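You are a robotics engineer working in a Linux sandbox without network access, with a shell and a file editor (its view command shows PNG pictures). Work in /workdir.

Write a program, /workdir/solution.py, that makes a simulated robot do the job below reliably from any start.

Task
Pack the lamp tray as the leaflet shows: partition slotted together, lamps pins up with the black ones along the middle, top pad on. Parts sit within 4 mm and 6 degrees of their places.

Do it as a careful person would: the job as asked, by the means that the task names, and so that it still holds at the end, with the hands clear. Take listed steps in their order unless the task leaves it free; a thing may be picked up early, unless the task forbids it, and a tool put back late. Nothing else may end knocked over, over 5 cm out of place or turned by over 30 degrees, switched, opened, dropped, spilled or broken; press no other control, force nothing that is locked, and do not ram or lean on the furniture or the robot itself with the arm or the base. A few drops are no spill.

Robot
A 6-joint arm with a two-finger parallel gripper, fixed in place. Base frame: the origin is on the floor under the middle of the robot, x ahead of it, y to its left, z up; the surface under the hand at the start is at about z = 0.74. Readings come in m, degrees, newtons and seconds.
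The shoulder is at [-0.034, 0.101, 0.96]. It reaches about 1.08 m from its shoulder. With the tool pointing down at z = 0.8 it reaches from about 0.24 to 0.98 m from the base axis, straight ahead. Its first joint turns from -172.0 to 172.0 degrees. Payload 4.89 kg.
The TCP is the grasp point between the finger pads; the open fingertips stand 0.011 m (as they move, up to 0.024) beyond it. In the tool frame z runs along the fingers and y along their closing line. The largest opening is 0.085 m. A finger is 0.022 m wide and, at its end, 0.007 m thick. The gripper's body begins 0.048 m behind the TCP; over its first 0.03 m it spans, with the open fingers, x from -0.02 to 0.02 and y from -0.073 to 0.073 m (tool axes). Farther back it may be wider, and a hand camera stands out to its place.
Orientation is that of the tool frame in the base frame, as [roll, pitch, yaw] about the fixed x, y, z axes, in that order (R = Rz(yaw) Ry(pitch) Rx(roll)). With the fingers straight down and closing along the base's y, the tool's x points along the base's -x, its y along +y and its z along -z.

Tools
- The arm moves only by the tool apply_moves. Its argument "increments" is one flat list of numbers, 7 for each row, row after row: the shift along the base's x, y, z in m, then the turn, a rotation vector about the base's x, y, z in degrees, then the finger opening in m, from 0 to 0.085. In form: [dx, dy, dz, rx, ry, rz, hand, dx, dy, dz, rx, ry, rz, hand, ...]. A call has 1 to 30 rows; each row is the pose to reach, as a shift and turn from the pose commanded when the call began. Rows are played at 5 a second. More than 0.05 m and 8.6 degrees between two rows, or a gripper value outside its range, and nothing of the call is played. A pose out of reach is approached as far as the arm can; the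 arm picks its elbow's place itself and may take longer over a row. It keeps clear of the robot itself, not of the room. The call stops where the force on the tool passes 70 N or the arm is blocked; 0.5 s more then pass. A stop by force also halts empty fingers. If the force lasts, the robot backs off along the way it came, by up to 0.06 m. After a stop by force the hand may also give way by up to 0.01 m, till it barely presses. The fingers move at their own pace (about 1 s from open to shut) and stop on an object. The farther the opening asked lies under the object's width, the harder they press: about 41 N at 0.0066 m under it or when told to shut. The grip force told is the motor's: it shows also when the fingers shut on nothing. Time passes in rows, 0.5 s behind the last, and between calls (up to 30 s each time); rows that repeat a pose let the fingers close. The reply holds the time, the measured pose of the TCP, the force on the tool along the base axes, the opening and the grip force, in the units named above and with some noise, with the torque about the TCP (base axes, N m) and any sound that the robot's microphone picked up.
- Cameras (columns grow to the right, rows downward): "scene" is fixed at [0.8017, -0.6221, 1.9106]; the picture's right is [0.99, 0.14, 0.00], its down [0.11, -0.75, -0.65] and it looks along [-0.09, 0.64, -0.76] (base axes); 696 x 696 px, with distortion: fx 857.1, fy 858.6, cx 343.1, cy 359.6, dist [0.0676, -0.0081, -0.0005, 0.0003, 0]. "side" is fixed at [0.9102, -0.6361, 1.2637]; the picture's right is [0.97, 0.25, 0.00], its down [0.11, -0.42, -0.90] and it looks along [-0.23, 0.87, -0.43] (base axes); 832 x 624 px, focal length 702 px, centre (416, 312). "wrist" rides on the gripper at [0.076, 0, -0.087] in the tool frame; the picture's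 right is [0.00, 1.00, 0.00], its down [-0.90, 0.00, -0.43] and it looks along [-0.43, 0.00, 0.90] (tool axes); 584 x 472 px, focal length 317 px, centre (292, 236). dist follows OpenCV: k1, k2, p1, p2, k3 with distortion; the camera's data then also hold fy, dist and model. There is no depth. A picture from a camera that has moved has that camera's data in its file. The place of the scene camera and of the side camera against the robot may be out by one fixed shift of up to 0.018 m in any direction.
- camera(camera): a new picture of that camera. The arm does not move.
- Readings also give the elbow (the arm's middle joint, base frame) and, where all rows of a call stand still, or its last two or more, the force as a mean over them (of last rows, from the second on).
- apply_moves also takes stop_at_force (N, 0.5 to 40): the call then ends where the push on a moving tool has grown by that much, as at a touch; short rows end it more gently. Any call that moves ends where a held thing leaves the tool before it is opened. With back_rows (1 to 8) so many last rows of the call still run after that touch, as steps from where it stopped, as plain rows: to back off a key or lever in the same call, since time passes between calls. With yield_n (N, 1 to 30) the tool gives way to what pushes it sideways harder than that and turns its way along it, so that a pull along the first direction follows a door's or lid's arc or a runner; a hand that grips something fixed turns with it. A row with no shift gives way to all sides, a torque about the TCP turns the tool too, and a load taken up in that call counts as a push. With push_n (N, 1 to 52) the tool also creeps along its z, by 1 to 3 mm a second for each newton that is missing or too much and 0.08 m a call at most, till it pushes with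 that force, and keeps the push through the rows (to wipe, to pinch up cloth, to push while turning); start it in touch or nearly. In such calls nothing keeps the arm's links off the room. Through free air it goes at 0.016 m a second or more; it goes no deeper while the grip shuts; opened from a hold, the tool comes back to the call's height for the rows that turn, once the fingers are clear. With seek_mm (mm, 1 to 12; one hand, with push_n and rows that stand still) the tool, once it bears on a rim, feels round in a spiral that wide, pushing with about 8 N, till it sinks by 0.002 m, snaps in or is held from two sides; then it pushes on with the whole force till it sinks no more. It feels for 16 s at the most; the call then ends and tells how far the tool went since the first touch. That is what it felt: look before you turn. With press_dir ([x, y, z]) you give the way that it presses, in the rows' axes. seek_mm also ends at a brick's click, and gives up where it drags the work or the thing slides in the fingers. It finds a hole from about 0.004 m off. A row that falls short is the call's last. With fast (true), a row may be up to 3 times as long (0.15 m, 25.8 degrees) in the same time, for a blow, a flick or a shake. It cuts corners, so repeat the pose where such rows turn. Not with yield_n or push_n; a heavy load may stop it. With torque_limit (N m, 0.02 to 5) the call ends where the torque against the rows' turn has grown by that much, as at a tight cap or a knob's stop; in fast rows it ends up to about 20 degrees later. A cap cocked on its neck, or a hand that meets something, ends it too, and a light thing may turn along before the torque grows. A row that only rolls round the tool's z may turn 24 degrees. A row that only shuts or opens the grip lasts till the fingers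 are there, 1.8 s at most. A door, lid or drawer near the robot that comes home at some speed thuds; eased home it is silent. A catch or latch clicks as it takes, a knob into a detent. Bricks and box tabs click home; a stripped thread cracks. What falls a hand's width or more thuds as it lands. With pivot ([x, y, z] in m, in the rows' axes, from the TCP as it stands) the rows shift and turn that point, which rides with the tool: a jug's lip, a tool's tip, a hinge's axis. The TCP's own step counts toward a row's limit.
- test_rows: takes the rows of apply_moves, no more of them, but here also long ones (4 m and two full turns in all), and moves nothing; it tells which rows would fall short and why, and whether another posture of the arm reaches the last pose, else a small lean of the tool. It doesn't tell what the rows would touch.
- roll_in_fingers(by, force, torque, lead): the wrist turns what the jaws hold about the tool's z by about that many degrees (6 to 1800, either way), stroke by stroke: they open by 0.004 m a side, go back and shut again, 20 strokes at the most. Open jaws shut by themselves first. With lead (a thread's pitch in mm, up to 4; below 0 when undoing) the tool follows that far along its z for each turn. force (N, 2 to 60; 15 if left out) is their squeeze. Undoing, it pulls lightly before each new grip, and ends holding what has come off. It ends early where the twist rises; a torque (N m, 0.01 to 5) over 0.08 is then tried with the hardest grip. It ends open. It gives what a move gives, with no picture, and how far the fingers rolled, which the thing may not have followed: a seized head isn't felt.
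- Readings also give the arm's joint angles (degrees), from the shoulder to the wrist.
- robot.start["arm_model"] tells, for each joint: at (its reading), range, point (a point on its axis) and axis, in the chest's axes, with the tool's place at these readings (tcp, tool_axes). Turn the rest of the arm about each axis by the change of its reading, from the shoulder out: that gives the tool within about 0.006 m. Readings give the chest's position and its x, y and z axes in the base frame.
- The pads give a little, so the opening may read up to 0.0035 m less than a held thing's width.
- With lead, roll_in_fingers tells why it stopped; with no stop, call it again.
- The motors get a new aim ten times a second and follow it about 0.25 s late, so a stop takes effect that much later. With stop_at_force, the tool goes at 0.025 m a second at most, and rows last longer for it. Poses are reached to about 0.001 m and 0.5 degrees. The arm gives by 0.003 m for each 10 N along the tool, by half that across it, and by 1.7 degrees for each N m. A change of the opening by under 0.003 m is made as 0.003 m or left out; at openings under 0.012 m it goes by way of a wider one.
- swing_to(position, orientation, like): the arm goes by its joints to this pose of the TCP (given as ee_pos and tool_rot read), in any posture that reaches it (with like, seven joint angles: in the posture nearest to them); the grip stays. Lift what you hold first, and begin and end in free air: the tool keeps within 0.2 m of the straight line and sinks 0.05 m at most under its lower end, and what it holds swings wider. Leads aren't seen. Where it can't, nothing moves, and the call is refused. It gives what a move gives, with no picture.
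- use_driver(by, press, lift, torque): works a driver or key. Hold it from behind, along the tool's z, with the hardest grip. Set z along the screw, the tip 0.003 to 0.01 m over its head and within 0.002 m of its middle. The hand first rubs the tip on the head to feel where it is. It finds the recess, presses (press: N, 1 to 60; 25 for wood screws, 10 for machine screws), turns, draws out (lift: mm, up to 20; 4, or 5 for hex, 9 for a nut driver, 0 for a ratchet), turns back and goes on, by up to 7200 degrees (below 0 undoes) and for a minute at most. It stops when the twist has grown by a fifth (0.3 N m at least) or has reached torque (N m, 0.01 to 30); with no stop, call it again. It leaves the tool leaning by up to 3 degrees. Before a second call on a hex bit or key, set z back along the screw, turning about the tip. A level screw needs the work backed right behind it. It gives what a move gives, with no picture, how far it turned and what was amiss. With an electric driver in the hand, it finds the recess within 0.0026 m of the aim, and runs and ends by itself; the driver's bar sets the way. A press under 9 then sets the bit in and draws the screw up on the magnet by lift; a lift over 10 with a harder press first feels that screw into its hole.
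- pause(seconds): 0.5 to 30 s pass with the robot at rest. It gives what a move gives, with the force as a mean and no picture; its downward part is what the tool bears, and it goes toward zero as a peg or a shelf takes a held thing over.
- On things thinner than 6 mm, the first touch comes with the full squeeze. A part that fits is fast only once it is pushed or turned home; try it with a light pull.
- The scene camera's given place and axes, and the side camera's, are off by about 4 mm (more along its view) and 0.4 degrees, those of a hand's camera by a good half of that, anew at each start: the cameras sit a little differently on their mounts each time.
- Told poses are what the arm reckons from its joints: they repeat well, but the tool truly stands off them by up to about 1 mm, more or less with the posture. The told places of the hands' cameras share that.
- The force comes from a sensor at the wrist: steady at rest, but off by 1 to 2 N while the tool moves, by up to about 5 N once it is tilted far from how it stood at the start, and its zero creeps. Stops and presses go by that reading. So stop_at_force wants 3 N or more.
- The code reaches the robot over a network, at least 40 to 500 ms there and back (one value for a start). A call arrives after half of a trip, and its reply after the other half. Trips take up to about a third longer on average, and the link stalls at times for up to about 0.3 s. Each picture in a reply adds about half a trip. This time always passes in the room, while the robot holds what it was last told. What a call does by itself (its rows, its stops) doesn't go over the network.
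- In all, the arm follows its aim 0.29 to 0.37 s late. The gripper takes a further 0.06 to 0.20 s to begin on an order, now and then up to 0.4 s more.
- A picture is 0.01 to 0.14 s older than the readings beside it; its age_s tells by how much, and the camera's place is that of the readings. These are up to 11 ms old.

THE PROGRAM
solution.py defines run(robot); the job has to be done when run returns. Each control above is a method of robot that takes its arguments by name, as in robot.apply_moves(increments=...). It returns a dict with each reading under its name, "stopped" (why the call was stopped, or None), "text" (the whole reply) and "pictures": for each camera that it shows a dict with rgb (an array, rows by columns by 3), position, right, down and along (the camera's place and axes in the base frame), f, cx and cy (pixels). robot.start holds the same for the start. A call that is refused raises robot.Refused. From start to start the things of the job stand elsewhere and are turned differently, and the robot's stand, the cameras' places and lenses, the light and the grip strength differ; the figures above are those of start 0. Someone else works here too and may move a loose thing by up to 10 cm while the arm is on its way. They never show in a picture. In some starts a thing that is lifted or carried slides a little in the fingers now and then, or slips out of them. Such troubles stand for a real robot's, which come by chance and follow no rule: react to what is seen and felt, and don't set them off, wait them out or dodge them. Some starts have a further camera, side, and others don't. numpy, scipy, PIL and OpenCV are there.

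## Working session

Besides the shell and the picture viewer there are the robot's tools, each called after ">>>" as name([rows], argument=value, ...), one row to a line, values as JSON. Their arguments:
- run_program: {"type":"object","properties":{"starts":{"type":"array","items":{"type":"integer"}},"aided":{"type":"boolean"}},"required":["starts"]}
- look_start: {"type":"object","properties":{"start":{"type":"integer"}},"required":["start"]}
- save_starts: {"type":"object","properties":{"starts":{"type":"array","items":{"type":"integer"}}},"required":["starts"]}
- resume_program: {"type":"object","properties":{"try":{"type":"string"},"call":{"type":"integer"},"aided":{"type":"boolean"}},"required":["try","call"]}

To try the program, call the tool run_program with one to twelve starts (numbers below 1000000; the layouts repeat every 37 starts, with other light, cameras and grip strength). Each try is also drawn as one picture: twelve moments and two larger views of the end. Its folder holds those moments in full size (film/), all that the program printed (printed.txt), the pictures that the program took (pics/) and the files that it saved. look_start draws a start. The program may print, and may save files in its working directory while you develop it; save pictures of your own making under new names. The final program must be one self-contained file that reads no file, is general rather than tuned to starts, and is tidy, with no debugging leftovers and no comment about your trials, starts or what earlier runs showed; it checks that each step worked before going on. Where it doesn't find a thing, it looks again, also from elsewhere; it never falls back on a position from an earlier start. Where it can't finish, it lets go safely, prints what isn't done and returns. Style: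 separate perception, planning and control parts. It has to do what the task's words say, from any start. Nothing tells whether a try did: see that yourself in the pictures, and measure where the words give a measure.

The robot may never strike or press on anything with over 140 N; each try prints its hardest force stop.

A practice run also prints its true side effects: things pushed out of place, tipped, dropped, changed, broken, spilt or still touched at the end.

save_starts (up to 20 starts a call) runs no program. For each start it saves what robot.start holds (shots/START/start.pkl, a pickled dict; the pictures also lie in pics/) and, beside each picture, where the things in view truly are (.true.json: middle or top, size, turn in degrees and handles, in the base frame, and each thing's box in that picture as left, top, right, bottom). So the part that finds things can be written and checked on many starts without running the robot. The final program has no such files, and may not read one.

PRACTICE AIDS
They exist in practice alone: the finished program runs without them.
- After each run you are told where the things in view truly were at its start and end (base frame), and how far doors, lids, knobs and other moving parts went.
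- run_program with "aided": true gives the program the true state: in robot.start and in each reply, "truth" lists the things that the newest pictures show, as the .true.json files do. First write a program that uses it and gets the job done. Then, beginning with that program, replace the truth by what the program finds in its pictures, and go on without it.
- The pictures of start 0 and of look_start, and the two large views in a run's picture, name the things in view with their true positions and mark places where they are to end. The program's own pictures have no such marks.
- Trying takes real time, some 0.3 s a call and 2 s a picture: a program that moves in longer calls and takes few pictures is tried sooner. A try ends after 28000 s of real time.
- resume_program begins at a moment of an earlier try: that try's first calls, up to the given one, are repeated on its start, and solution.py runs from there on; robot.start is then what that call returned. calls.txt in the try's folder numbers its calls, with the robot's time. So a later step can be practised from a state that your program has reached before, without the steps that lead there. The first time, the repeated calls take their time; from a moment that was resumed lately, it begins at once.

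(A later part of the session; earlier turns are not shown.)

```bash
cd /workdir && ls && wc -l src/*.py dev/footer.py
```

```text
dev
pics
runs
shots
solution.py
src
start0
v
  384 src/a_parts.py
  587 src/b_perception.py
  358 src/c_planning.py
  119 src/d_control.py
  567 src/e_job.py
   87 dev/footer.py
 2102 total
```

```bash
cd /workdir && cat src/a_parts.py src/b_perception.py
```

```text
"""Pack the lamp tray: slot the partition together, fill the cells, lay the top pad on.

The file has five parts: the shapes of the things, perception, planning, control and the job.
Poses are 4 x 4 matrices in the base frame, lengths are metres and angles are degrees.
"""
import functools
import itertools
from dataclasses import dataclass

import cv2
import numpy as np
from scipy.optimize import least_squares
from scipy.spatial.transform import Rotation

# ======================================================================================
# Poses and the shapes of the things
# ======================================================================================

X, Y, Z = np.eye(3)


def shift(x=0.0, y=0.0, z=0.0):
    pose = np.eye(4)
    pose[:3, 3] = x, y, z
    return pose


def turn(rotation_vector):
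    pose = np.eye(4)
    pose[:3, :3] = Rotation.from_rotvec(rotation_vector, degrees=True).as_matrix()
    return pose


def upright(position, yaw=0.0):
    return shift(*position) @ turn(Z * yaw)


def inverse(pose):
    return np.linalg.inv(pose)


def place(pose, points):
    return np.asarray(points, float) @ pose[:3, :3].T + pose[:3, 3]


def origin(pose):
    return pose[:3, 3].copy()


def bearing(vector):
    return float(np.degrees(np.arctan2(vector[1], vector[0])))


def yaw_of(pose):
    return bearing(pose[:3, 0])


def lean_of(pose):
    """Angle between a thing's own z and the vertical."""
    return float(np.degrees(np.arccos(np.clip(pose[2, 2], -1, 1))))


def rotation_between(start, end):
    return Rotation.from_matrix(end[:3, :3] @ start[:3, :3].T).as_rotvec(degrees=True)


def distance(a, b):
    return float(np.linalg.norm(a[:3, 3] - b[:3, 3]))


def wrap(angle, period=360.0):
    return (angle + period / 2) % period - period / 2


def unit(vectors):
    return vectors / (np.linalg.norm(vectors, axis=-1, keepdims=True) + 1e-12)


def box(xs, ys, zs):
    return np.sort(np.array([xs, ys, zs], float), axis=1).T


def corners(limits):
    return np.array(list(itertools.product(*limits.T)))


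def segment(start, end, outward, spacing=0.004):
    """Samples of a straight edge: rows of point, tangent and the way out of its bright face."""
    start, end = np.array(start, float), np.array(end, float)
    count = max(1, round(np.linalg.norm(end - start) / spacing))
    share = (np.arange(count)[:, None] + 0.5) / count
    directions = np.tile(np.r_[unit(end - start), outward], (count, 1))
    return np.hstack([start + share * (end - start), directions])


def ring(centre, radius, count):
    angles = np.arange(count) * 2 * np.pi / count
    return np.array(centre, float) + radius * np.c_[np.cos(angles), np.sin(angles), 0 * angles]


def fill(solid):
    """Points throughout a convex piece that is given by its corners."""
    pairs = itertools.permutations(np.unique(solid, axis=0), 2)
    points = [a + share * (b - a) for a, b in pairs for share in (0.0, 0.25, 0.5)]
    return np.unique(np.round(points, 6), axis=0)


def entry(limits, eye, points):
    """At which share of their way the sight lines from the eye to the points meet a box."""
    rays = points - eye
    rays = np.where(np.abs(rays) < 1e-12, 1e-12, rays)
    first, second = (limits[0] - eye) / rays, (limits[1] - eye) / rays
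    enter, leave = np.minimum(first, second).max(-1), np.maximum(first, second).min(-1)
    return np.where((enter < leave) & (leave > 0), enter, np.inf)


def rays_hit(limits, eye, points):
    return entry(limits, eye, points) < 0.995


PITCH = 0.057
CELL_COLUMNS = PITCH * np.array([-1.5, -0.5, 0.5, 1.5])
CELL_ROWS = PITCH * np.array([-1.0, 0.0, 1.0])


class Shape:
    """A rigid thing in its own frame: its edges for fitting, its boxes for hiding and clearance.

    Parts that may go astray also have a skin: rows of point, normal and area, in their colour.
    """

    channel, colour = "warm", None
    edges = np.zeros((0, 9))
    boxes = ()

    def solids(self):
        """Convex pieces, each given by points."""
        return [corners(limits) for limits in self.boxes]

    @property
    def contour(self):
        """The shape whose edges to fit when it is seen from the side."""
        return self

    def hull(self):
        """Points along the edges of its boxes."""
        return np.vstack([fill(corners(limits)) for limits in self.boxes])

    def outline(self, eye):
        return self.edges[~self.hides(eye, self.edges[:, :3], margin=-0.0002)]

    def hides(self, eye, points, margin=0.001):
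        hidden = np.zeros(len(points), bool)
        for limits in self.boxes:
            hidden |= rays_hit(limits + [[-margin], [margin]], eye, points)
        return hidden


class Tray(Shape):
    """Origin under the middle, x along the long sides."""

    name = "tray"
    OUTER, INNER = (0.1219, 0.0874), (0.113, 0.0846)
    HEIGHT, FLOOR = 0.048, 0.005

    def __init__(self):
        (length, width), (inner_length, inner_width), top = self.OUTER, self.INNER, self.HEIGHT
        edges, self.boxes = [], []
        for side in (1, -1):
            for y, outward in ((width, Y), (inner_width, -Y)):
                edges.append(segment((-0.11, side * y, top), (0.11, side * y, top), side * outward))
            end, liner = side * length, side * inner_length
            edges.append(segment((end, -0.085, top), (end, 0.085, top), side * X, 0.003))
            for low, high in ((-0.082, -0.035), (-0.022, 0.022), (0.035, 0.082)):
                edges.append(segment((liner, low, top), (liner, high, top), -side * X, 0.003))
            self.boxes.append(box((-length, length), (side * inner_width, side * width), (0, top)))
            self.boxes.append(box((liner, end), (-width, width), (0, top)))
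        self.edges = np.vstack(edges)


class Strip(Shape):
    """Origin under the middle, x along the strip. Long ones are slotted from above."""

    HEIGHT, THICKNESS, MOUTH, THROAT = 0.036, 0.003, 0.004, 0.002
    TUMBLE = (10, 25)

    def __init__(self, name, colour, length, top_slots=(), foot_slots=()):
        self.name, self.colour, self.length = name, colour, length
        self.slots = [(x, 0.019) for x in top_slots] + [(x, 0.004) for x in foot_slots]
        half, face, top = length / 2, self.THICKNESS / 2, self.HEIGHT
        self.boxes = [box((-half, half), (-face, face), (0, top))]
        stops = sorted([-half, half] + [x + s * self.MOUTH for x in top_slots for s in (1, -1)])
        self.marks = np.array(stops)
        edges = []
        for side in (1, -1):
            for low, high in zip(stops[::2], stops[1::2]):
                edges.append(segment((low + 0.002, side * face, top),
                                     (high - 0.002, side * face, top), side * Y))
            edges.append(segment((side * half, -0.0004, top), (side * half, 0.0004, top),
                                 side * X, 0.0002))
        self.edges = np.vstack(edges)

    def contour(self):
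        half, top = self.length / 2, self.HEIGHT
        edges = [self.edges]
        for y in (self.THICKNESS / 2, -self.THICKNESS / 2):
            edges.append(segment((0.002 - half, y, 0), (half - 0.002, y, 0), -Z))
            for side in (1, -1):
                edges.append(segment((side * half, y, 0.002), (side * half, y, top - 0.002), side * X, 0.002))
                for x, z in self.slots:
                    wall = x + side * self.THROAT
                    edges.append(segment((wall, y, z), (wall, y, z + 0.013), -side * X, 0.002))
        contour = Shape()
        contour.channel, contour.edges, contour.boxes = "colour", np.vstack(edges), self.boxes
        return contour

    def skin(self):
        """Both faces, each with a margin around it that counts against its colour."""
        half, top = self.length / 2, self.HEIGHT
        xs = np.linspace(0.003 - half, half - 0.003, 12)
        face = [(x, z, 0.03 * self.length / 36) for x in xs for z in (0.003, top / 2, top - 0.003)]
        margin = [(x, z, -0.012 * self.length / 6) for x in xs[::2] + 0.008 for z in (-0.006, top + 0.006)]
        margin += [(side * (half + 0.005), top / 2, -0.0004) for side in (1, -1)]
        return np.array([(x, side * self.THICKNESS / 2, z, 0, side, 0, area)
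                         for side in (1, -1) for x, z, area in face + margin])


class Pad(Shape):
    """Origin under the middle, x along the long sides; the tab stands across them."""

    name, colour = "top pad", "card"
    HALF, THICKNESS, HOLE = (0.1116, 0.0833), 0.003, 0.0145
    HEIGHT, TUMBLE = 0.003, (10, 10)
    TAB = box((-0.0025, 0.0025), (-0.03, 0.03), (0.003, 0.038))

    def __init__(self):
        (length, width), top = self.HALF, self.THICKNESS
        self.holes = np.array([(x, y, top) for x in CELL_COLUMNS for y in CELL_ROWS])
        self.boxes = [box((-length, length), (-width, width), (0, top)), self.TAB]
        edges = []
        for side in (1, -1):
            edges.append(segment((-0.108, side * width, top), (0.108, side * width, top), side * Y))
            edges.append(segment((side * length, -0.08, top), (side * length, 0.08, top), side * X))
        spokes = ring((0, 0, 0), 1.0, 20)
        for hole in self.holes:
            edges.append(np.hstack([hole + self.HOLE * spokes, np.cross(Z, spokes), -spokes]))
        self.edges = np.vstack(edges)

    def skin(self):
        """The webs of the upper face; the holes and a margin count against its colour."""
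        length, width = self.HALF
        webs = np.vstack([ring(hole, 0.023, 6) for hole in self.holes])
        margin = (1.1 * length, 1.12 * width, 1) * np.clip(ring((0, 0, self.THICKNESS), 1.42, 20), -1, 1)
        return np.array([(*point, *Z, area) for points, area in
                         ((webs, 0.0004), (self.holes, -0.0016), (margin, -0.0004)) for point in points])

    def hides(self, eye, points, margin=0.001):
        plate, tab = (rays_hit(b + [[-margin], [margin]], eye, points) for b in self.boxes)
        rays = points - eye
        crossing = eye + rays * ((self.THICKNESS - eye[2]) / (rays[:, 2] + 1e-12))[:, None]
        to_hole = np.linalg.norm(crossing[:, None] - self.holes, axis=2).min(1)
        return tab | (plate & (to_hole > self.HOLE - 3 * margin))


class Lamp(Shape):
    """Origin in the middle of the lens, z toward the pins, x through both pins."""

    RADIUS, HEIGHT, NECK_RADIUS, NECK_FOOT = 0.025, 0.059, 0.0109, 0.033
    PIN_OFFSET, PIN_RADIUS = 0.005, 0.0025
    TUMBLE = (70, 0)
    BELL = ((0.025, 0.0015), (0.0249, 0.005), (0.024, 0.0095), (0.0228, 0.014), (0.0202, 0.019),
            (0.0179, 0.0235), (0.011, 0.033))
    NECK = ((0.0112, 0.033), (0.011, 0.0485), (0.0085, 0.052))

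    def __init__(self, colour):
        self.name, self.colour, self.channel = colour + " lamp", colour, "colour"
        self.boxes = [box((-0.022, 0.022), (-0.022, 0.022), (0, 0.022)),
                      box((-0.011, 0.011), (-0.011, 0.011), (0.022, self.HEIGHT))]
        self.solids = [np.vstack([ring((0, 0, z), r, 72) for r, z in profile])
                       for profile in (self.BELL, self.NECK)]

    def skin(self):
        profile = np.array([*self.BELL[::2], (0.011, 0.041), *self.NECK[1:], (0.0, 0.052)])
        bands = []
        for index, (low, high) in enumerate(zip(profile, profile[1:])):
            (radius, z), (widening, rise) = (low + high) / 2, high - low
            spokes = place(turn(Z * 13 * index), ring((0, 0, 0), 1.0, 12))
            area = np.full(12, np.hypot(widening, rise) * radius * np.pi / 6)
            bands.append(np.c_[radius * spokes + z * Z, unit(rise * spokes - widening * Z), area])
        return np.vstack(bands)

    def outline(self, eye):
        """The silhouette: the hulls of bell and neck, each where the other does not cover it."""
        sight = unit(0.025 * Z - eye)
        across = unit(np.cross(sight, X if abs(sight[0]) < 0.7 else Y))
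        axes = np.array([across, np.cross(sight, across)])

        def flatten(points):
            rays = points - eye
            return (1000 * (rays @ axes.T) / (rays @ sight)[:, None]).astype(np.float32)

        hulls = [solid[cv2.convexHull(flatten(solid), returnPoints=False)[:, 0]]
                 for solid in self.solids]
        samples = []
        for hull, other in zip(hulls, hulls[::-1]):
            loop = np.vstack([hull, hull[:1]])
            run = np.r_[0, np.cumsum(np.linalg.norm(np.diff(loop, axis=0), axis=1))]
            stations = np.arange(0, run[-1] - 0.0005, 0.002)
            here, ahead = (np.c_[[np.interp(stations + d, run, c) for c in loop.T]].T
                           for d in (0, 0.0005))
            cover = flatten(other)
            free = [cv2.pointPolygonTest(cover, tuple(map(float, p)), True) < -5
                    for p in flatten(here)]
            outward = unit(here - hull.mean(0))
            samples.append(np.hstack([here, unit(ahead - here), outward])[free])
        return np.vstack(samples)


class Rack(Shape):
    """The strips' rack; the strips run along its x, side by side."""

    name = "rack"
    FLOOR = 0.008
    boxes = (box((-0.07, 0.07), (-0.085, 0.085), (0, 0.021)),)


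class Leaflet(Shape):
    """Origin in the middle of the lower edge, z up the leaning sheet; it is given a wide berth."""

    name = "leaflet"
    WIDTH, RUN, RISE = 0.42, 0.148, 0.262
    LEAN = turn(-X * np.degrees(np.arctan2(RUN, RISE)))
    boxes = (box((-0.225, 0.225), (-0.012, 0.2), (-0.1, 0.315)),)


@dataclass(eq=False)
class Thing:
    shape: Shape
    pose: np.ndarray


TRAY, PAD, RACK, LEAFLET = Tray(), Pad(), Rack(), Leaflet()
LONG_STRIP = Strip("long strip", "grey", 0.236, top_slots=(-PITCH, 0.0, PITCH))
SHORT_STRIP = Strip("short strip", "blue", 0.167, foot_slots=(-PITCH / 2, PITCH / 2))
LAMPS = {colour: Lamp(colour) for colour in ("white", "black")}
RACK_ORDER = tuple(zip([SHORT_STRIP] * 3 + [LONG_STRIP] * 2, 0.034 * np.arange(-2, 3)))

FULL_OPENING, FINGER_WIDTH = 0.085, 0.022


def finger_reach(opening):
    """How far the fingertips stand beyond the TCP; they swing on links as they close."""
    link, pivot = 0.057, 0.0052

    def rise(width):
        return np.sqrt(link ** 2 - (width / 2 - pivot) ** 2)

    return 0.0105 + rise(opening) - rise(FULL_OPENING)


def gripper_solids(opening):
    """Convex pieces of the gripper, as corner points in the tool frame."""
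    tip, gap = finger_reach(opening), opening / 2
    solids = [corners(box((-0.03, 0.03), (-0.04, 0.04), (-0.08, -0.066))),
              corners(box((-0.019, 0.019), (-0.04, 0.04), (-0.07, -0.048)))]
    for side in (1, -1):
        def slab(half_width, inner, outer, z):
            return corners(box((-half_width, half_width), (side * inner, side * outer), (z, z)))

        pad_root = slab(0.011, gap, gap + 0.008, tip - 0.038)
        solids.append(np.vstack([slab(0.011, gap, gap + 0.007, tip), pad_root]))
        solids.append(np.vstack([slab(0.007, gap, gap + 0.013, tip - 0.01),
< truncated lines 379-693 >
...ore[rows, peak], here[rows, peak], after[rows, peak]
    fraction = np.clip(0.5 * (before - after) / (before - 2 * here + after - 1e-6), -0.5, 0.5)
    offsets = steps[1:-1][peak] + 0.5 * fraction
    weights = np.clip((here - 2.0) / 8.0, 0, 1) * (merit[rows, peak] > 0)
    return Matches(samples[:, :3], pixels + offsets[:, None] * normals, normals, weights)


def solve(misses, sigmas, start, tolerance):
    """Robust least squares with a Gaussian prior; returns the step and its covariance."""
    def terms(scaled):
        values = misses(scaled * sigmas)
        robust = np.sign(values) * tolerance * np.sqrt(np.log1p((values / tolerance) ** 2))
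        return np.r_[robust / 0.5, scaled]

    result = least_squares(terms, start / sigmas, method="lm", max_nfev=25 * len(sigmas), xtol=1e-4)
    return result.x * sigmas, np.linalg.inv(result.jac.T @ result.jac) * np.outer(sigmas, sigmas)


def fit_shape(views, shape, pose, free=ON_BENCH, reaches=(8, 5, 3, 2), hiders=(), sigmas=(0.01, 5.0),
              frame=None):
    """Fit a pose to pictures along the free axes (0-2 shifts, 3-5 turns) of its own or a frame."""
    free, frame = list(free), pose if frame is None else frame
    in_frame = inverse(frame) @ pose
    scale = np.repeat(sigmas, 3)[free]
    values = np.zeros(len(free))

    def posed(values):
        step = np.zeros(6)
        step[free] = values
        return frame @ nudge(step) @ in_frame

    def misses(values):
        moved = posed(values)
        return np.concatenate([found.misses(view.project(place(moved, found.points)))
                               for view, found in zip(views, matches)])

    for reach in reaches:
        matches = [match_edges(view, shape, posed(values), reach, hiders) for view in views]
        weights = np.concatenate([found.weights for found in matches])
        if np.count_nonzero(weights) < 12:
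            return Fit(pose)
        values, covariance = solve(lambda v: misses(v) * weights, scale, values, reach / 4)
    support = np.mean((np.abs(misses(values)) < 0.9) & (weights > 0.1))
    spread = max(np.sqrt(covariance[k, k]) for k, axis in enumerate(free) if axis < 3)
    return Fit(posed(values), float(support), float(spread))


def calibrate(views, tray, mount):
    """Find the hand camera's true mount and the tray's pose from several views of the tray."""
    sigmas = np.r_[[0.004] * 3, [0.3] * 3, 0.02, 0.02, 0.001, 5.0]
    values = np.zeros(10)

    def unpack(values):
        return mount @ nudge(values[:6]), tray @ nudge(np.r_[values[6:9], 0, 0, values[9]])

    def misses(values):
        new_mount, new_tray = unpack(values)
        return [m.misses(view.project(place(new_tray, m.points), view.tool @ new_mount))
                for view, m in zip(views, matches)]

    for reach in (12, 8, 5, 3, 2, 2):
        new_mount, new_tray = unpack(values)
        for view in views:
            view.pose = view.tool @ new_mount
        matches = [match_edges(view, TRAY, new_tray, reach) for view in views]
        weights = np.concatenate([m.weights for m in matches])
        values, _ = solve(lambda v: np.concatenate(misses(v)) * weights, sigmas, values, reach / 4)
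    support = min(np.mean((np.abs(miss) < 0.9) & (m.weights > 0.1)) if len(miss) else 0.0
                  for miss, m in zip(misses(values), matches))
    return (*unpack(values), float(support))


def find_pins(view, lamp, pose, reach=0.003):
    """A lamp's pose from the round edges of its pin heads, and how clearly they stand out."""
    step, half = 0.00025, 64
    ticks = step * np.arange(-half, half + 1)
    xs, ys = np.meshgrid(ticks, ticks)
    pixels = view.project(place(pose, np.dstack([xs, ys, np.full_like(xs, lamp.HEIGHT)])))
    light = np.log(np.abs(view.sample("colour", pixels, cv2.INTER_CUBIC).mean(-1)) + 25)
    down, right = np.gradient(cv2.GaussianBlur(light, (0, 0), 1.2), 1000 * step)
    slope = right + 1j * down
    edges = np.exp(2j * np.angle(slope)) * np.abs(slope) / (np.abs(slope) + 0.1)
    spokes = (xs + 1j * ys)[half - 16:half + 17, half - 16:half + 17]
    rim = np.exp(-0.5 * ((np.abs(spokes) - lamp.PIN_RADIUS) / 0.0003) ** 2)
    head = np.exp(2j * np.angle(spokes)) * rim / rim.sum()
    spots = np.float32(cv2.filter2D(edges.real, -1, head.real) + cv2.filter2D(edges.imag, -1, head.imag))
    span = int(reach / step)
    best = (-1.0, 0, 0, 0)
    for yaw in range(180):
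        offset = lamp.PIN_OFFSET / step * turn(Z * yaw)[:2, 0]
        first, second = (cv2.getRectSubPix(spots, (2 * span + 1,) * 2, tuple(half + side * offset))
                         for side in (1, -1))
        score = (first + second) / 2 - 0.3 * np.abs(first - second)
        row, column = np.unravel_index(score.argmax(), score.shape)
        best = max(best, (float(score[row, column]), yaw, column - span, row - span))
    strength, yaw, column, row = best
    return pose @ upright((step * column, step * row, 0), yaw), strength


def find_top_edge(view, strip, seat):
    """The pose of a strip in its slots, from where its grey or blue face ends, and how clearly."""
    side = np.sign(place(inverse(seat), view.eye)[1]) * strip.THICKNESS / 2
    edge = patch((-0.42 * strip.length, 0.42 * strip.length), (side, side), strip.HEIGHT, 0.002)
    options = [seat @ shift(z=rise) @ turn(Y * pitch)
               for rise in np.arange(-0.003, 0.026, 0.0005) for pitch in np.arange(-5, 5.1, 0.25)]
    points = np.array([place(option, edge) for option in options])
    above, below = (tints(view.at("colour", points + height * Z) + 30)[0] for height in (0.0014, -0.0014))
    contrast = (above - below) * view.at("clear", points)
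    best = contrast.mean(1).argmax()
    return options[best], float(np.mean(contrast[best] > 0.05))


# ---- finding the things -----------------------------------------------------------------

def refit_tray(view, pose, hiders):
    """The tray near a pose; its walls show several parallel edges, so several starts are tried."""
    def attempt(x, y, reaches=(4, 3, 2)):
        return fit_shape([view], TRAY, pose @ shift(x, y), ON_BENCH, reaches, hiders, (0.003, 2.0))

    near = attempt(0, 0)
    if near.support > 0.93:
        return near
    others = [attempt(x, y) for x, y in ((0.0035, 0), (-0.0035, 0), (0, 0.003), (0, -0.003))]
    best = max([*others, attempt(0, 0, (12, 8, 5, 3, 2))], key=lambda fit: fit.support)
    return best if best.support > near.support + 0.04 else near


def spot_free_places(view, bench_z, centre, radius):
    """Places with nothing but bare bench around them."""
    probes = [("bench", np.vstack([disc(0.025, 0), disc(0.045, 0)]), 1.0)]
    return poses(scan(view, probes, bench_z, centre, radius, 0.006, [0], 30, 0.04, 0.93))


def spot_racks(view, bench_z, centre, radius, others, strips):
    """Likely places of the rack by the strips that stand in it, best first."""
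    seeds = [pose for pose in poses(scan_clutter(view, bench_z, centre, radius))
             if all(distance(pose, other) > 0.14 for other in others)]
    found = [hit for seed in seeds[:5] for hit in
             scan_strips(view, strips, bench_z + RACK.FLOOR, origin(seed), 0.05, range(0, 360, 2))]
    return [pose @ shift(z=-RACK.FLOOR) for pose in poses(sorted(found, key=lambda hit: -hit[1]))]


def spot_lamps(view, lamp, bench_z, centre, radius, hiders=()):
    """Upright lamps of one colour whose outlines fit a close picture."""
    fits = [fit_shape([view], lamp, pose, (0, 1), (9, 5, 3, 2), hiders)
            for pose, score in scan_lamps(view, lamp.colour, bench_z, centre, radius) if score > 0.5]
    return [fit.pose for fit in fits if fit.good(0.6, 0.001)]


def fit_strip(view, strip, pose, hiders, reach=0.015):
    """Fit a standing strip: sideways by its top edges, then lengthwise by its ends and slots."""
    pose = fit_shape([view], strip, pose, (1, 5), (6, 4, 2), hiders).pose
    offsets = np.arange(-reach, reach, 0.0002)
    points = np.zeros((len(strip.marks), len(offsets), 3))
    points[..., 0], points[..., 2] = strip.marks[:, None] + offsets, strip.HEIGHT
    before, after = (view.at("colour", place(pose, points + side * 0.0006 * X)) for side in (-1, 1))
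    steps = np.sqrt(np.linalg.norm(before - after, axis=2) * view.at("clear", place(pose, points)))
    pose = pose @ shift(offsets[steps.sum(0).argmax()])
    return fit_shape([view], strip, pose, ON_BENCH, (2, 2), hiders)


def face_matches(view, strip, pose):
    """Short strips are blue and long ones are not; a strip seen edge on passes."""
    eye = place(inverse(pose), view.eye)
    if abs(eye[1]) < 0.3 * eye[2]:
        return True
    side = np.sign(eye[1]) * strip.THICKNESS / 2
    blue = view.share("blue", place(pose, patch((-0.07, 0.07), (side, side), strip.HEIGHT - 0.008)))
    return blue is None or (blue > 0.4) == (strip is SHORT_STRIP)


def check_rack(view, pose, racked):
    """The strips that stand in a rack at this pose, and how well the picture bears each out."""
    strips = [Thing(strip, pose @ shift(0, y, RACK.FLOOR)) for strip, y in racked]
    fits = [fit_strip(view, strip.shape, strip.pose, [other for other in strips if other is not strip])
            for strip in strips]
    return strips, [fit.support * face_matches(view, strip.shape, fit.pose)
                    for strip, fit in zip(strips, fits)]


def fit_packed_pad(view, seat, hiders):
    """The pad in or on the tray; the rim looks much like its edge, so several heights are tried."""
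    fits = [fit_shape([view], PAD, raised_seat, ANY_WAY, reaches, hiders, (0.004, 2.0))
            for raised_seat in (seat, seat @ shift(z=0.007), seat @ shift(z=0.014))
            for reaches in ((3, 2, 2), (8, 5, 3, 2))]
    return max(fits, key=lambda fit: fit.support)


# ---- parts that have gone astray ---------------------------------------------------------

class Evidence:
    """Where a picture shows a colour that no known thing accounts for, and what hides the rest."""

    STEP = 3

    def __init__(self, view, colour, things):
        self.view = view
        height, width = view.clear.shape
        pixels = np.dstack(np.meshgrid(np.arange(width), np.arange(height)))[1::self.STEP, 1::self.STEP]
        rays = unit(np.dstack([(pixels - view.centre) / view.focal, np.ones(pixels.shape[:2])]))
        depth = np.full(pixels.shape[:2], 2.0)
        coloured = np.uint8(cv2.blur(view.layer(colour), (7, 7)) > -0.1)
        open_to_view = 1.0 - np.float32(cv2.morphologyEx(coloured, cv2.MORPH_OPEN, np.ones((91, 91))))
        for thing in things:
            camera = inverse(thing.pose) @ view.pose
            for limits in thing.shape.boxes * (thing.shape is not RACK):
                depth = np.minimum(depth, entry(limits, origin(camera), place(camera, rays)))
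            if thing.shape.colour == colour or thing.shape is LEAFLET:
                for solid in thing.shape.solids:
                    view.blot(open_to_view, place(thing.pose, solid), 3)
        depth = cv2.resize(depth.astype(np.float32), (width, height), interpolation=cv2.INTER_NEAREST)
        self.image = np.dstack([cv2.GaussianBlur(view.layer(colour) * open_to_view, (0, 0), 1.5), depth])

    def at(self, points):
        """From 1 (of that colour) to -1 (not so); 0 where the picture cannot tell."""
        pixels = self.view.project(points).astype(np.float32)
        found = sample(self.image, pixels, cv2.INTER_NEAREST)
        return found[..., 0] * (np.linalg.norm(points - self.view.eye, axis=-1) < found[..., 1] + 0.004)

    def score(self, skin, frames):
        """For many poses, the area of a skin that is borne out, less the area that is not."""
        turns, shifts = frames[:, :3, :3].transpose(0, 2, 1), frames[:, None, :3, 3]
        points, normals = skin[:, :3] @ turns + shifts, skin[:, 3:6] @ turns
        rays = self.view.eye - points
        facing = np.maximum((normals * rays).sum(-1), 0) / np.linalg.norm(rays, axis=-1) ** 3
        found = self.at(points)
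        return (facing * skin[:, 6] * np.where(skin[:, 6] > 0, found, np.maximum(found, 0))).sum(1)


def random_steps(rng, count, shifts, turns):
    steps = np.tile(np.eye(4), (count, 1, 1))
    size = 0.1 ** rng.random((count, 1))
    steps[:, :3, 3] = rng.normal(size=(count, 3)) * size * shifts
    steps[:, :3, :3] = Rotation.from_rotvec(rng.normal(size=(count, 3)) * size * turns, True).as_matrix()
    return steps


def search_poses(evidence, shape, centre, radius):
    """Poses in any attitude that best explain the evidence: many guesses, each climbing uphill."""
    rng = np.random.default_rng(0)
    extent = np.ptp(shape.hull, axis=0)
    middle = shift(z=shape.HEIGHT / 2)

    def score(frames):
        frames = frames @ inverse(middle)
        lowest = (frames[:, 2, :3] @ shape.skin[:, :3].T).min(1) + frames[:, 2, 3]
        return sum(each.score(shape.skin, frames) for each in evidence) - 5 * np.maximum(centre[2] - lowest, 0)

    points = centre + rng.uniform((-radius, -radius, 0.005), (radius, radius, 0.09), (400, 400, 3))
    votes = sum(each.at(points) for each in evidence) + 0.7 * rng.random((400, 400))
    points = points.reshape(-1, 3)[np.argsort(-votes.ravel())[:3000]].repeat(4, axis=0)
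    angles = rng.normal(size=(len(points), 3)) * (1000, *shape.TUMBLE)
    frames = np.tile(np.eye(4), (len(points), 1, 1))
    frames[:, :3, 3], frames[:, :3, :3] = points, Rotation.from_euler("ZYX", angles, True).as_matrix()
    scores = score(frames)
    for keep in np.geomspace(200, 12, 30).astype(int):
        frames = frames[np.argsort(-scores)]
        kinds = np.round(np.c_[frames[:, :3, 3] / 0.02, 1.2 * frames[:, :3, 2]])
        firsts = np.unique(kinds, axis=0, return_index=True)[1]
        frames = frames[np.sort(firsts)[:keep]]
        brood, pace = 2000 // len(frames), np.sqrt(keep / 200)
        steps = random_steps(rng, len(frames) * brood, pace * (0.008 + 0.08 * extent),
                             pace * 1.5 / (extent.sum() - extent))
        steps[::brood] = np.eye(4)
        children = frames.repeat(brood, axis=0) @ steps
        merits = score(children).reshape(-1, brood)
        frames, scores = children[brood * np.arange(len(frames)) + merits.argmax(1)], merits.max(1)
    return list(frames @ inverse(middle))


def locate_stray(views, shape, things, centre, radius, seeds=()):
    """The fit of a part in any attitude near a place on the bench, or None if nothing shows there."""
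    evidence = [Evidence(view, shape.colour, things) for view in views]
    fits = [fit_shape(views, shape.contour, pose, ANY_WAY, (6, 4, 3, 2, 2), things, (0.003, 3.0))
            for pose in [*search_poses(evidence, shape, centre, radius), *seeds]]
    scores = np.mean([each.score(shape.skin, np.array([fit.pose for fit in fits])) for each in evidence], axis=0)
    best = int(np.argmax(scores * [fit.support ** 2 for fit in fits]))
    say("stray", shape.name, len(views), best, fits[best], scores[best] * 1000)
    return fits[best] if scores[best] > 0.002 else None
```

```bash
cd /workdir && sed -n 374,390p src/a_parts.py; sed -n 1,315p src/b_perception.py
```

```text
            return corners(box((-half_width, half_width), (side * inner, side * outer), (z, z)))

        pad_root = slab(0.011, gap, gap + 0.008, tip - 0.038)
        solids.append(np.vstack([slab(0.011, gap, gap + 0.007, tip), pad_root]))
        solids.append(np.vstack([slab(0.007, gap, gap + 0.013, tip - 0.01),
                                 slab(0.007, gap, gap + 0.016, tip - 0.04)]))
        solids.append(np.vstack([slab(0.018, gap + 0.0005, gap + 0.017, tip - 0.04),
                                 slab(0.018, 0.006, 0.03, -0.075)]))
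        solids.append(np.vstack([slab(0.014, gap + 0.003, gap + 0.031, tip - 0.037),
                                 slab(0.014, 0.025, 0.073, -0.07)]))
    return solids


# ======================================================================================
# Perception
# ======================================================================================

NOMINAL_MOUNT = np.array([[0.0, -0.9026, -0.4305, 0.0757],
                          [1.0, 0.0, 0.0, 0.0],
                          [0.0, -0.4305, 0.9026, -0.0864],
                          [0.0, 0.0, 0.0, 1.0]])
BENCH_COLOUR = np.array([80, 95, 84], np.float32)
ON_BENCH = (0, 1, 5)
ANY_WAY = (0, 1, 2, 3, 4, 5)
CLEAR = 0.4


def told_camera_pose(picture):
    pose = shift(*picture["position"])
    axes = np.array([picture["right"], picture["down"], picture["along"]]).T
    pose[:3, :3] = Rotation.from_matrix(axes).as_matrix()
    return pose


def nudge(step):
    """Pose for a small step: three shifts in metres, three turns in degrees."""
    return shift(*step[:3]) @ turn(step[3:])


def tints(rgb):
    """How warm and how green each pixel is, whatever its brightness."""
    red, green, blue = np.moveaxis(np.log(rgb + 4.0), -1, 0)
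    return red - blue, 2 * green - red - blue


def soft(value, width):
    return np.clip(value / width, -1, 1)


def sample(image, pixels, interpolation):
    grid = pixels.astype(np.float32).reshape(pixels.shape[0], -1, 2)
    return cv2.remap(image, grid, None, interpolation).reshape(pixels.shape[:-1] + image.shape[2:])


class View:
    """A picture, balanced on the bench's colour, with the pose and lens that it was taken with."""

    def __init__(self, picture, pose, tool=None, opening=None):
        self.pose, self.tool = pose, tool
        self.focal = np.array([picture["f"], picture.get("fy", picture["f"])])
        self.centre = np.array([picture["cx"], picture["cy"]]) - 0.5
        self.distortion = picture.get("dist")
        self.rgb = self._balanced(picture["rgb"].astype(np.float32))
        self.clear = np.ones(self.rgb.shape[:2], np.float32)
        self.clear[:3] = self.clear[-3:] = self.clear[:, :3] = self.clear[:, -3:] = 0
        if tool is not None:
            for solid in gripper_solids(opening):
                self.blot(self.clear, place(tool, solid), 5)
        self._layers = {}

    @staticmethod
    def _balanced(rgb):
        coarse = cv2.blur(rgb, (5, 5))[::4, ::4]
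        warmth, greenness = tints(coarse)
        bench = (greenness > 0.2) & (np.abs(warmth + 0.05) < 0.22) & (coarse[..., 1] > 45)
        if bench.sum() < 300:
            return rgb
        gain = BENCH_COLOUR / np.median(coarse[bench], axis=0)
        return (rgb * gain / gain[1] * np.clip(gain[1], 0.7, 1.4)).astype(np.float32)

    def blot(self, image, solid, margin):
        """Set to zero where a convex piece appears, and some pixels around it."""
        hull = cv2.convexHull(np.round(self.project(solid)).astype(np.int32))
        cv2.fillConvexPoly(image, hull, 0)
        cv2.polylines(image, [hull], True, 0, 2 * margin)

    @property
    def eye(self):
        return self.pose[:3, 3]

    def project(self, points, pose=None):
        pose = self.pose if pose is None else pose
        local = (points - pose[:3, 3]) @ pose[:3, :3]
        flat = np.clip(local[..., :2] / np.maximum(local[..., 2:], 1e-3), -2.5, 2.5)
        if self.distortion is not None:
            k1, k2, p1, p2, k3 = self.distortion
            x, y = flat[..., 0], flat[..., 1]
            r = np.minimum(x * x + y * y, 1.0)
            gain = 1 + r * (k1 + r * (k2 + r * k3))
            flat = np.stack([x * gain + 2 * p1 * x * y + p2 * (r + 2 * x * x),
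                             y * gain + 2 * p2 * x * y + p1 * (r + 2 * y * y)], -1)
        return flat * self.focal + self.centre

    def layer(self, name):
        """Edge images, and colour classes from -1 (surely not) to 1 (surely), 0 where unseen."""
        if not self._layers:
            sharp = cv2.GaussianBlur(self.rgb, (0, 0), 0.6)
            smooth = cv2.GaussianBlur(self.rgb, (0, 0), 0.9)
            warmth, greenness = tints(smooth)
            light = smooth[..., 0] / BENCH_COLOUR[0]
            classes = {
                "bench": np.minimum.reduce([soft(greenness - 0.17, 0.04), soft(light - 0.3, 0.1),
                                            soft(0.24 - np.abs(warmth + 0.05), 0.05)]),
                "card": np.minimum(soft(warmth - 0.3, 0.08), soft(light - 0.4, 0.1)),
                "blue": soft(-0.4 - warmth, 0.1),
                "white": np.minimum.reduce([soft(light - 1.2, 0.15), soft(0.18 - greenness, 0.04),
                                            soft(0.24 - np.abs(warmth - 0.06), 0.05)]),
                "grey": np.minimum.reduce([soft(light - 0.3, 0.1), soft(0.12 - greenness, 0.04),
                                           soft(0.33 - np.abs(warmth - 0.2), 0.05)]),
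                "paper": np.minimum(soft(light - 1.75, 0.15), soft(0.3 - warmth, 0.05)),
                "black": np.minimum.reduce([soft(0.68 - smooth[..., 1] / BENCH_COLOUR[1], 0.08),
                                            soft(0.22 - greenness, 0.08),
                                            soft(0.5 - np.abs(warmth), 0.08)]),
            }
            warm = sharp[..., 0] - 0.85 * sharp[..., 2]
            classes["glow"] = np.clip(warm / 50, 0, 1.5)
            classes["only blue"] = np.maximum(classes["blue"], 0)
            self._layers = {key: value * self.clear for key, value in classes.items()}
            self._layers.update(warm=warm, colour=sharp, clear=self.clear)
        return self._layers[name]

    def sample(self, name, pixels, interpolation=cv2.INTER_LINEAR):
        return sample(self.layer(name), pixels, interpolation)

    def at(self, name, points):
        return self.sample(name, self.project(points))

    def share(self, name, points):
        """The part of the points in sight that show a colour class; None if few are in sight."""
        seen = self.at("clear", points) > 0.9
        if seen.mean() < 0.3:
            return None
        return float((self.at(name, points)[seen] > 0).mean())


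# ---- coarse search: slide a set of colour probes over the bench -----------------------

def patch(xs, ys, z, spacing=0.008):
    axes = [np.linspace(a, b, max(1, round(abs(b - a) / spacing) + 1)) for a, b in (xs, ys)]
    return np.array([(x, y, z) for x in axes[0] for y in axes[1]])


def border(length, width, z):
    sides = [patch((-length, length), (s * width, s * width), z) for s in (1, -1)]
    return np.vstack(sides + [patch((s * length, s * length), (-width, width), z) for s in (1, -1)])


def disc(radius, z):
    return np.vstack([ring((0, 0, z), radius * share, count)
                      for share, count in ((1.0, 16), (0.65, 10), (0.3, 5))])


def scan(view, probes, bench_z, centre, radius, step, yaws, count, apart, least):
    """Best poses for probes of (colour class, points at one height, weight), best first."""
    extent = max(np.linalg.norm(points[:, :2], axis=1).max() for _, points, _ in probes)
    rim, half = int(extent / step) + 2, int(radius / step)
    ticks = step * np.arange(-half - rim, half + rim + 1)
    xs, ys = np.meshgrid(centre[0] + ticks, centre[1] + ticks)
    plans = [view.at(name, np.dstack([xs, ys, np.full_like(xs, bench_z + points[0, 2])]))
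             for name, points, _ in probes]
    total = sum(abs(weight) for _, _, weight in probes)
    size = cv2.getOptimalDFTSize(len(ticks))
    spectra = [cv2.dft(np.pad(plan, (0, size - len(ticks)))) for plan in plans]
    best = np.full((2 * half + 1, 2 * half + 1), -1.0, np.float32)
    best_yaw = np.zeros_like(best)
    for yaw in yaws:
        product = 0
        for spectrum, (_, points, weight) in zip(spectra, probes):
            cells = np.round(place(turn(Z * yaw), points)[:, :2] / step).astype(int) + rim
            kernel = np.zeros((size, size), np.float32)
            np.add.at(kernel, (cells[:, 1], cells[:, 0]), weight / total / len(points))
            product = product + cv2.mulSpectrums(spectrum, cv2.dft(kernel), 0, conjB=True)
        score = cv2.idft(product, flags=cv2.DFT_SCALE)[:len(best), :len(best)]
        best_yaw[score > best] = yaw
        best = np.maximum(best, score)
    best = 0.95 * best + 0.05 * cv2.GaussianBlur(best, (0, 0), 2)
    found = []
    while len(found) < count and best.max() > least:
        row, column = np.unravel_index(best.argmax(), best.shape)
        position = xs[row + rim, column + rim], ys[row + rim, column + rim], bench_z
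        found.append((upright(position, best_yaw[row, column]), float(best[row, column])))
        cv2.circle(best, (int(column), int(row)), int(apart / step), -1.0, -1)
    return found


def poses(hits):
    return [pose for pose, _ in hits]


def scan_tray(view, bench_z, centre, radius):
    length, width = TRAY.OUTER
    probes = [("card", patch((-0.1, 0.1), (-0.06, 0.06), 0.02, 0.012), 0.5)]
    for z in (0.002, TRAY.HEIGHT):
        probes += [("card", border(length - 0.005, width - 0.004, z), 1.0),
                   ("card", border(length + 0.007, width + 0.007, z), -1.0)]
    return scan(view, probes, bench_z, centre, radius, 0.004, range(0, 180, 4), 3, 0.08, 0.2)


def scan_pad(view, bench_z, centre, radius):
    length, width = PAD.HALF
    top = PAD.THICKNESS
    holes = np.vstack([ring(hole, 0.007, 6) for hole in PAD.holes])
    webs = np.vstack([ring(hole, 0.022, 8) for hole in PAD.holes])
    probes = [("card", holes, -1.0), ("card", webs, 1.0),
              ("card", border(length + 0.007, width + 0.007, top), -0.5)]
    return scan(view, probes, bench_z, centre, radius, 0.004, range(0, 180, 4), 2, 0.1, 0.3)


def scan_clutter(view, bench_z, centre, radius):
    """Places that look like a mix of card and blue, the size of the strips' rack."""
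    probes = [("card", disc(0.06, 0.02), 1.0), ("blue", disc(0.06, 0.02), 1.0),
              ("bench", disc(0.07, 0.01), -0.5), ("bench", ring((0, 0, 0), 0.125, 48), 0.5)]
    return scan(view, probes, bench_z, centre, radius, 0.006, [0], 10, 0.1, -0.1)


def scan_strips(view, strips, foot_z, centre, radius, yaws):
    """Places for a set of (strip, sideways offset) that stand side by side on their edges."""
    tops, flanks, ends, beyond = [], [], [], []
    for strip, y in strips:
        half, top = strip.length / 2, strip.HEIGHT
        tops.append(patch((-half, half), (y, y), top, 0.002))
        for side in (1, -1):
            flanks.append(tops[-1] + side * 0.004 * Y)
            ends.append(patch((side * (half - 0.014), side * (half - 0.002)), (y, y), top, 0.002))
            beyond.append(ends[-1] + side * 0.016 * X)
    probes = [("glow", np.vstack(points), weight)
              for points, weight in ((tops, 1.0), (flanks, -1.0), (ends, 0.3), (beyond, -0.3))]
    probes += [("only blue", top - 0.01 * Z, 0.1 if strip is SHORT_STRIP else -0.1)
               for top, (strip, _) in zip(tops, strips)]
    return scan(view, probes, foot_z, centre, radius, 0.002, yaws, 3, 0.02, 0.04)


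def scan_leaflets(view, bench_z, centre, radius):
    def line(low, high, rise):
        run = rise * LEAFLET.RUN / LEAFLET.RISE
        return patch((low, high), (run, run), rise)

    half = LEAFLET.WIDTH / 2
    probes = [("paper", line(-half, half, -0.012), -1.0),
              ("paper", line(-half, half, LEAFLET.RISE + 0.012), -1.0)]
    for rise in (0.008, 0.09, 0.18, LEAFLET.RISE - 0.008):
        beside = np.vstack([line(s * (half + 0.008), s * (half + 0.03), rise) for s in (1, -1)])
        probes += [("paper", line(0.005 - half, half - 0.005, rise), 0.8), ("paper", beside, -0.3)]
    return scan(view, probes, bench_z, centre, radius, 0.008, range(0, 360, 3), 2, 0.4, 0.45)


def scan_lamps(view, colour, bench_z, centre, radius):
    probes = [(colour, disc(0.019, 0.008), 1.0), (colour, disc(0.007, 0.042), 0.5),
              (colour, ring((0, 0, 0.008), 0.032, 32), -1.0),
              (colour, ring((0, 0, 0.05), 0.03, 32), -0.3),
              ("bench", ring((0, 0, 0.004), 0.034, 32), 0.5)]
    return scan(view, probes, bench_z, centre, radius, 0.003, [0], 20, 0.04, 0.35)


# ---- fine fit: pull a shape's edges onto those of the picture --------------------------

@dataclass
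class Fit:
    pose: np.ndarray
    support: float = 0.0
    spread: float = 1.0

    def good(self, support=0.5, spread=0.0005):
        return self.support >= support and self.spread <= spread


@dataclass
class Matches:
    points: np.ndarray
    targets: np.ndarray
    normals: np.ndarray
    weights: np.ndarray

    def misses(self, pixels):
        return ((pixels - self.targets) * self.normals).sum(1)


def match_edges(view, shape, pose, reach, hiders=()):
    """For each edge sample in sight, the best picture edge within reach pixels across it."""
    samples = shape.outline(place(inverse(pose), view.eye))
    points = place(pose, samples[:, :3])
    seen = np.ones(len(points), bool)
    for other in hiders:
        back = inverse(other.pose)
        seen &= ~other.shape.hides(place(back, view.eye), place(back, points))
    if len(points):
        seen &= view.at("clear", points) > 0.99
    samples, points = samples[seen], points[seen]
    if not len(points):
        return Matches(np.zeros((0, 3)), np.zeros((0, 2)), np.zeros((0, 2)), np.zeros(0))
    pixels = view.project(points)
    along, outward = (view.project(place(pose, samples[:, :3] + 1e-4 * samples[:, k:k + 3])) - pixels
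                      for k in (3, 6))
    along = unit(along)
    normals = along[:, ::-1] * (1, -1)
    normals *= np.where((normals * outward).sum(1) < 0, -1, 1)[:, None]

    steps = np.arange(-reach - 1.0, reach + 1.01, 0.5)
    lines = pixels[:, None] + steps[None, :, None] * normals[:, None]
    signed = shape.channel == "warm"
    profile = np.mean([view.sample("warm" if signed else "colour", lines + k * along[:, None],
                                   cv2.INTER_CUBIC) for k in (-1, 0, 1)], axis=0)
    slope = profile[:, :-2] - profile[:, 2:]
    if not signed:
        slope = np.linalg.norm(slope + 2 * (slope - slope.mean(-1, keepdims=True)), axis=-1) / 2
    steps = steps[1:-1]
    before, here, after = slope[:, :-2], slope[:, 1:-1], slope[:, 2:]
    merit = np.where((here >= before) & (here >= after), here, 0) * (1 - 0.4 * (steps[1:-1] / reach) ** 2)
    rows, peak = np.arange(len(points)), merit.argmax(1)
    before, here, after = before[rows, peak], here[rows, peak], after[rows, peak]
    fraction = np.clip(0.5 * (before - after) / (before - 2 * here + after - 1e-6), -0.5, 0.5)
    offsets = steps[1:-1][peak] + 0.5 * fraction
    weights = np.clip((here - 2.0) / 8.0, 0, 1) * (merit[rows, peak] > 0)
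    return Matches(samples[:, :3], pixels + offsets[:, None] * normals, normals, weights)
```

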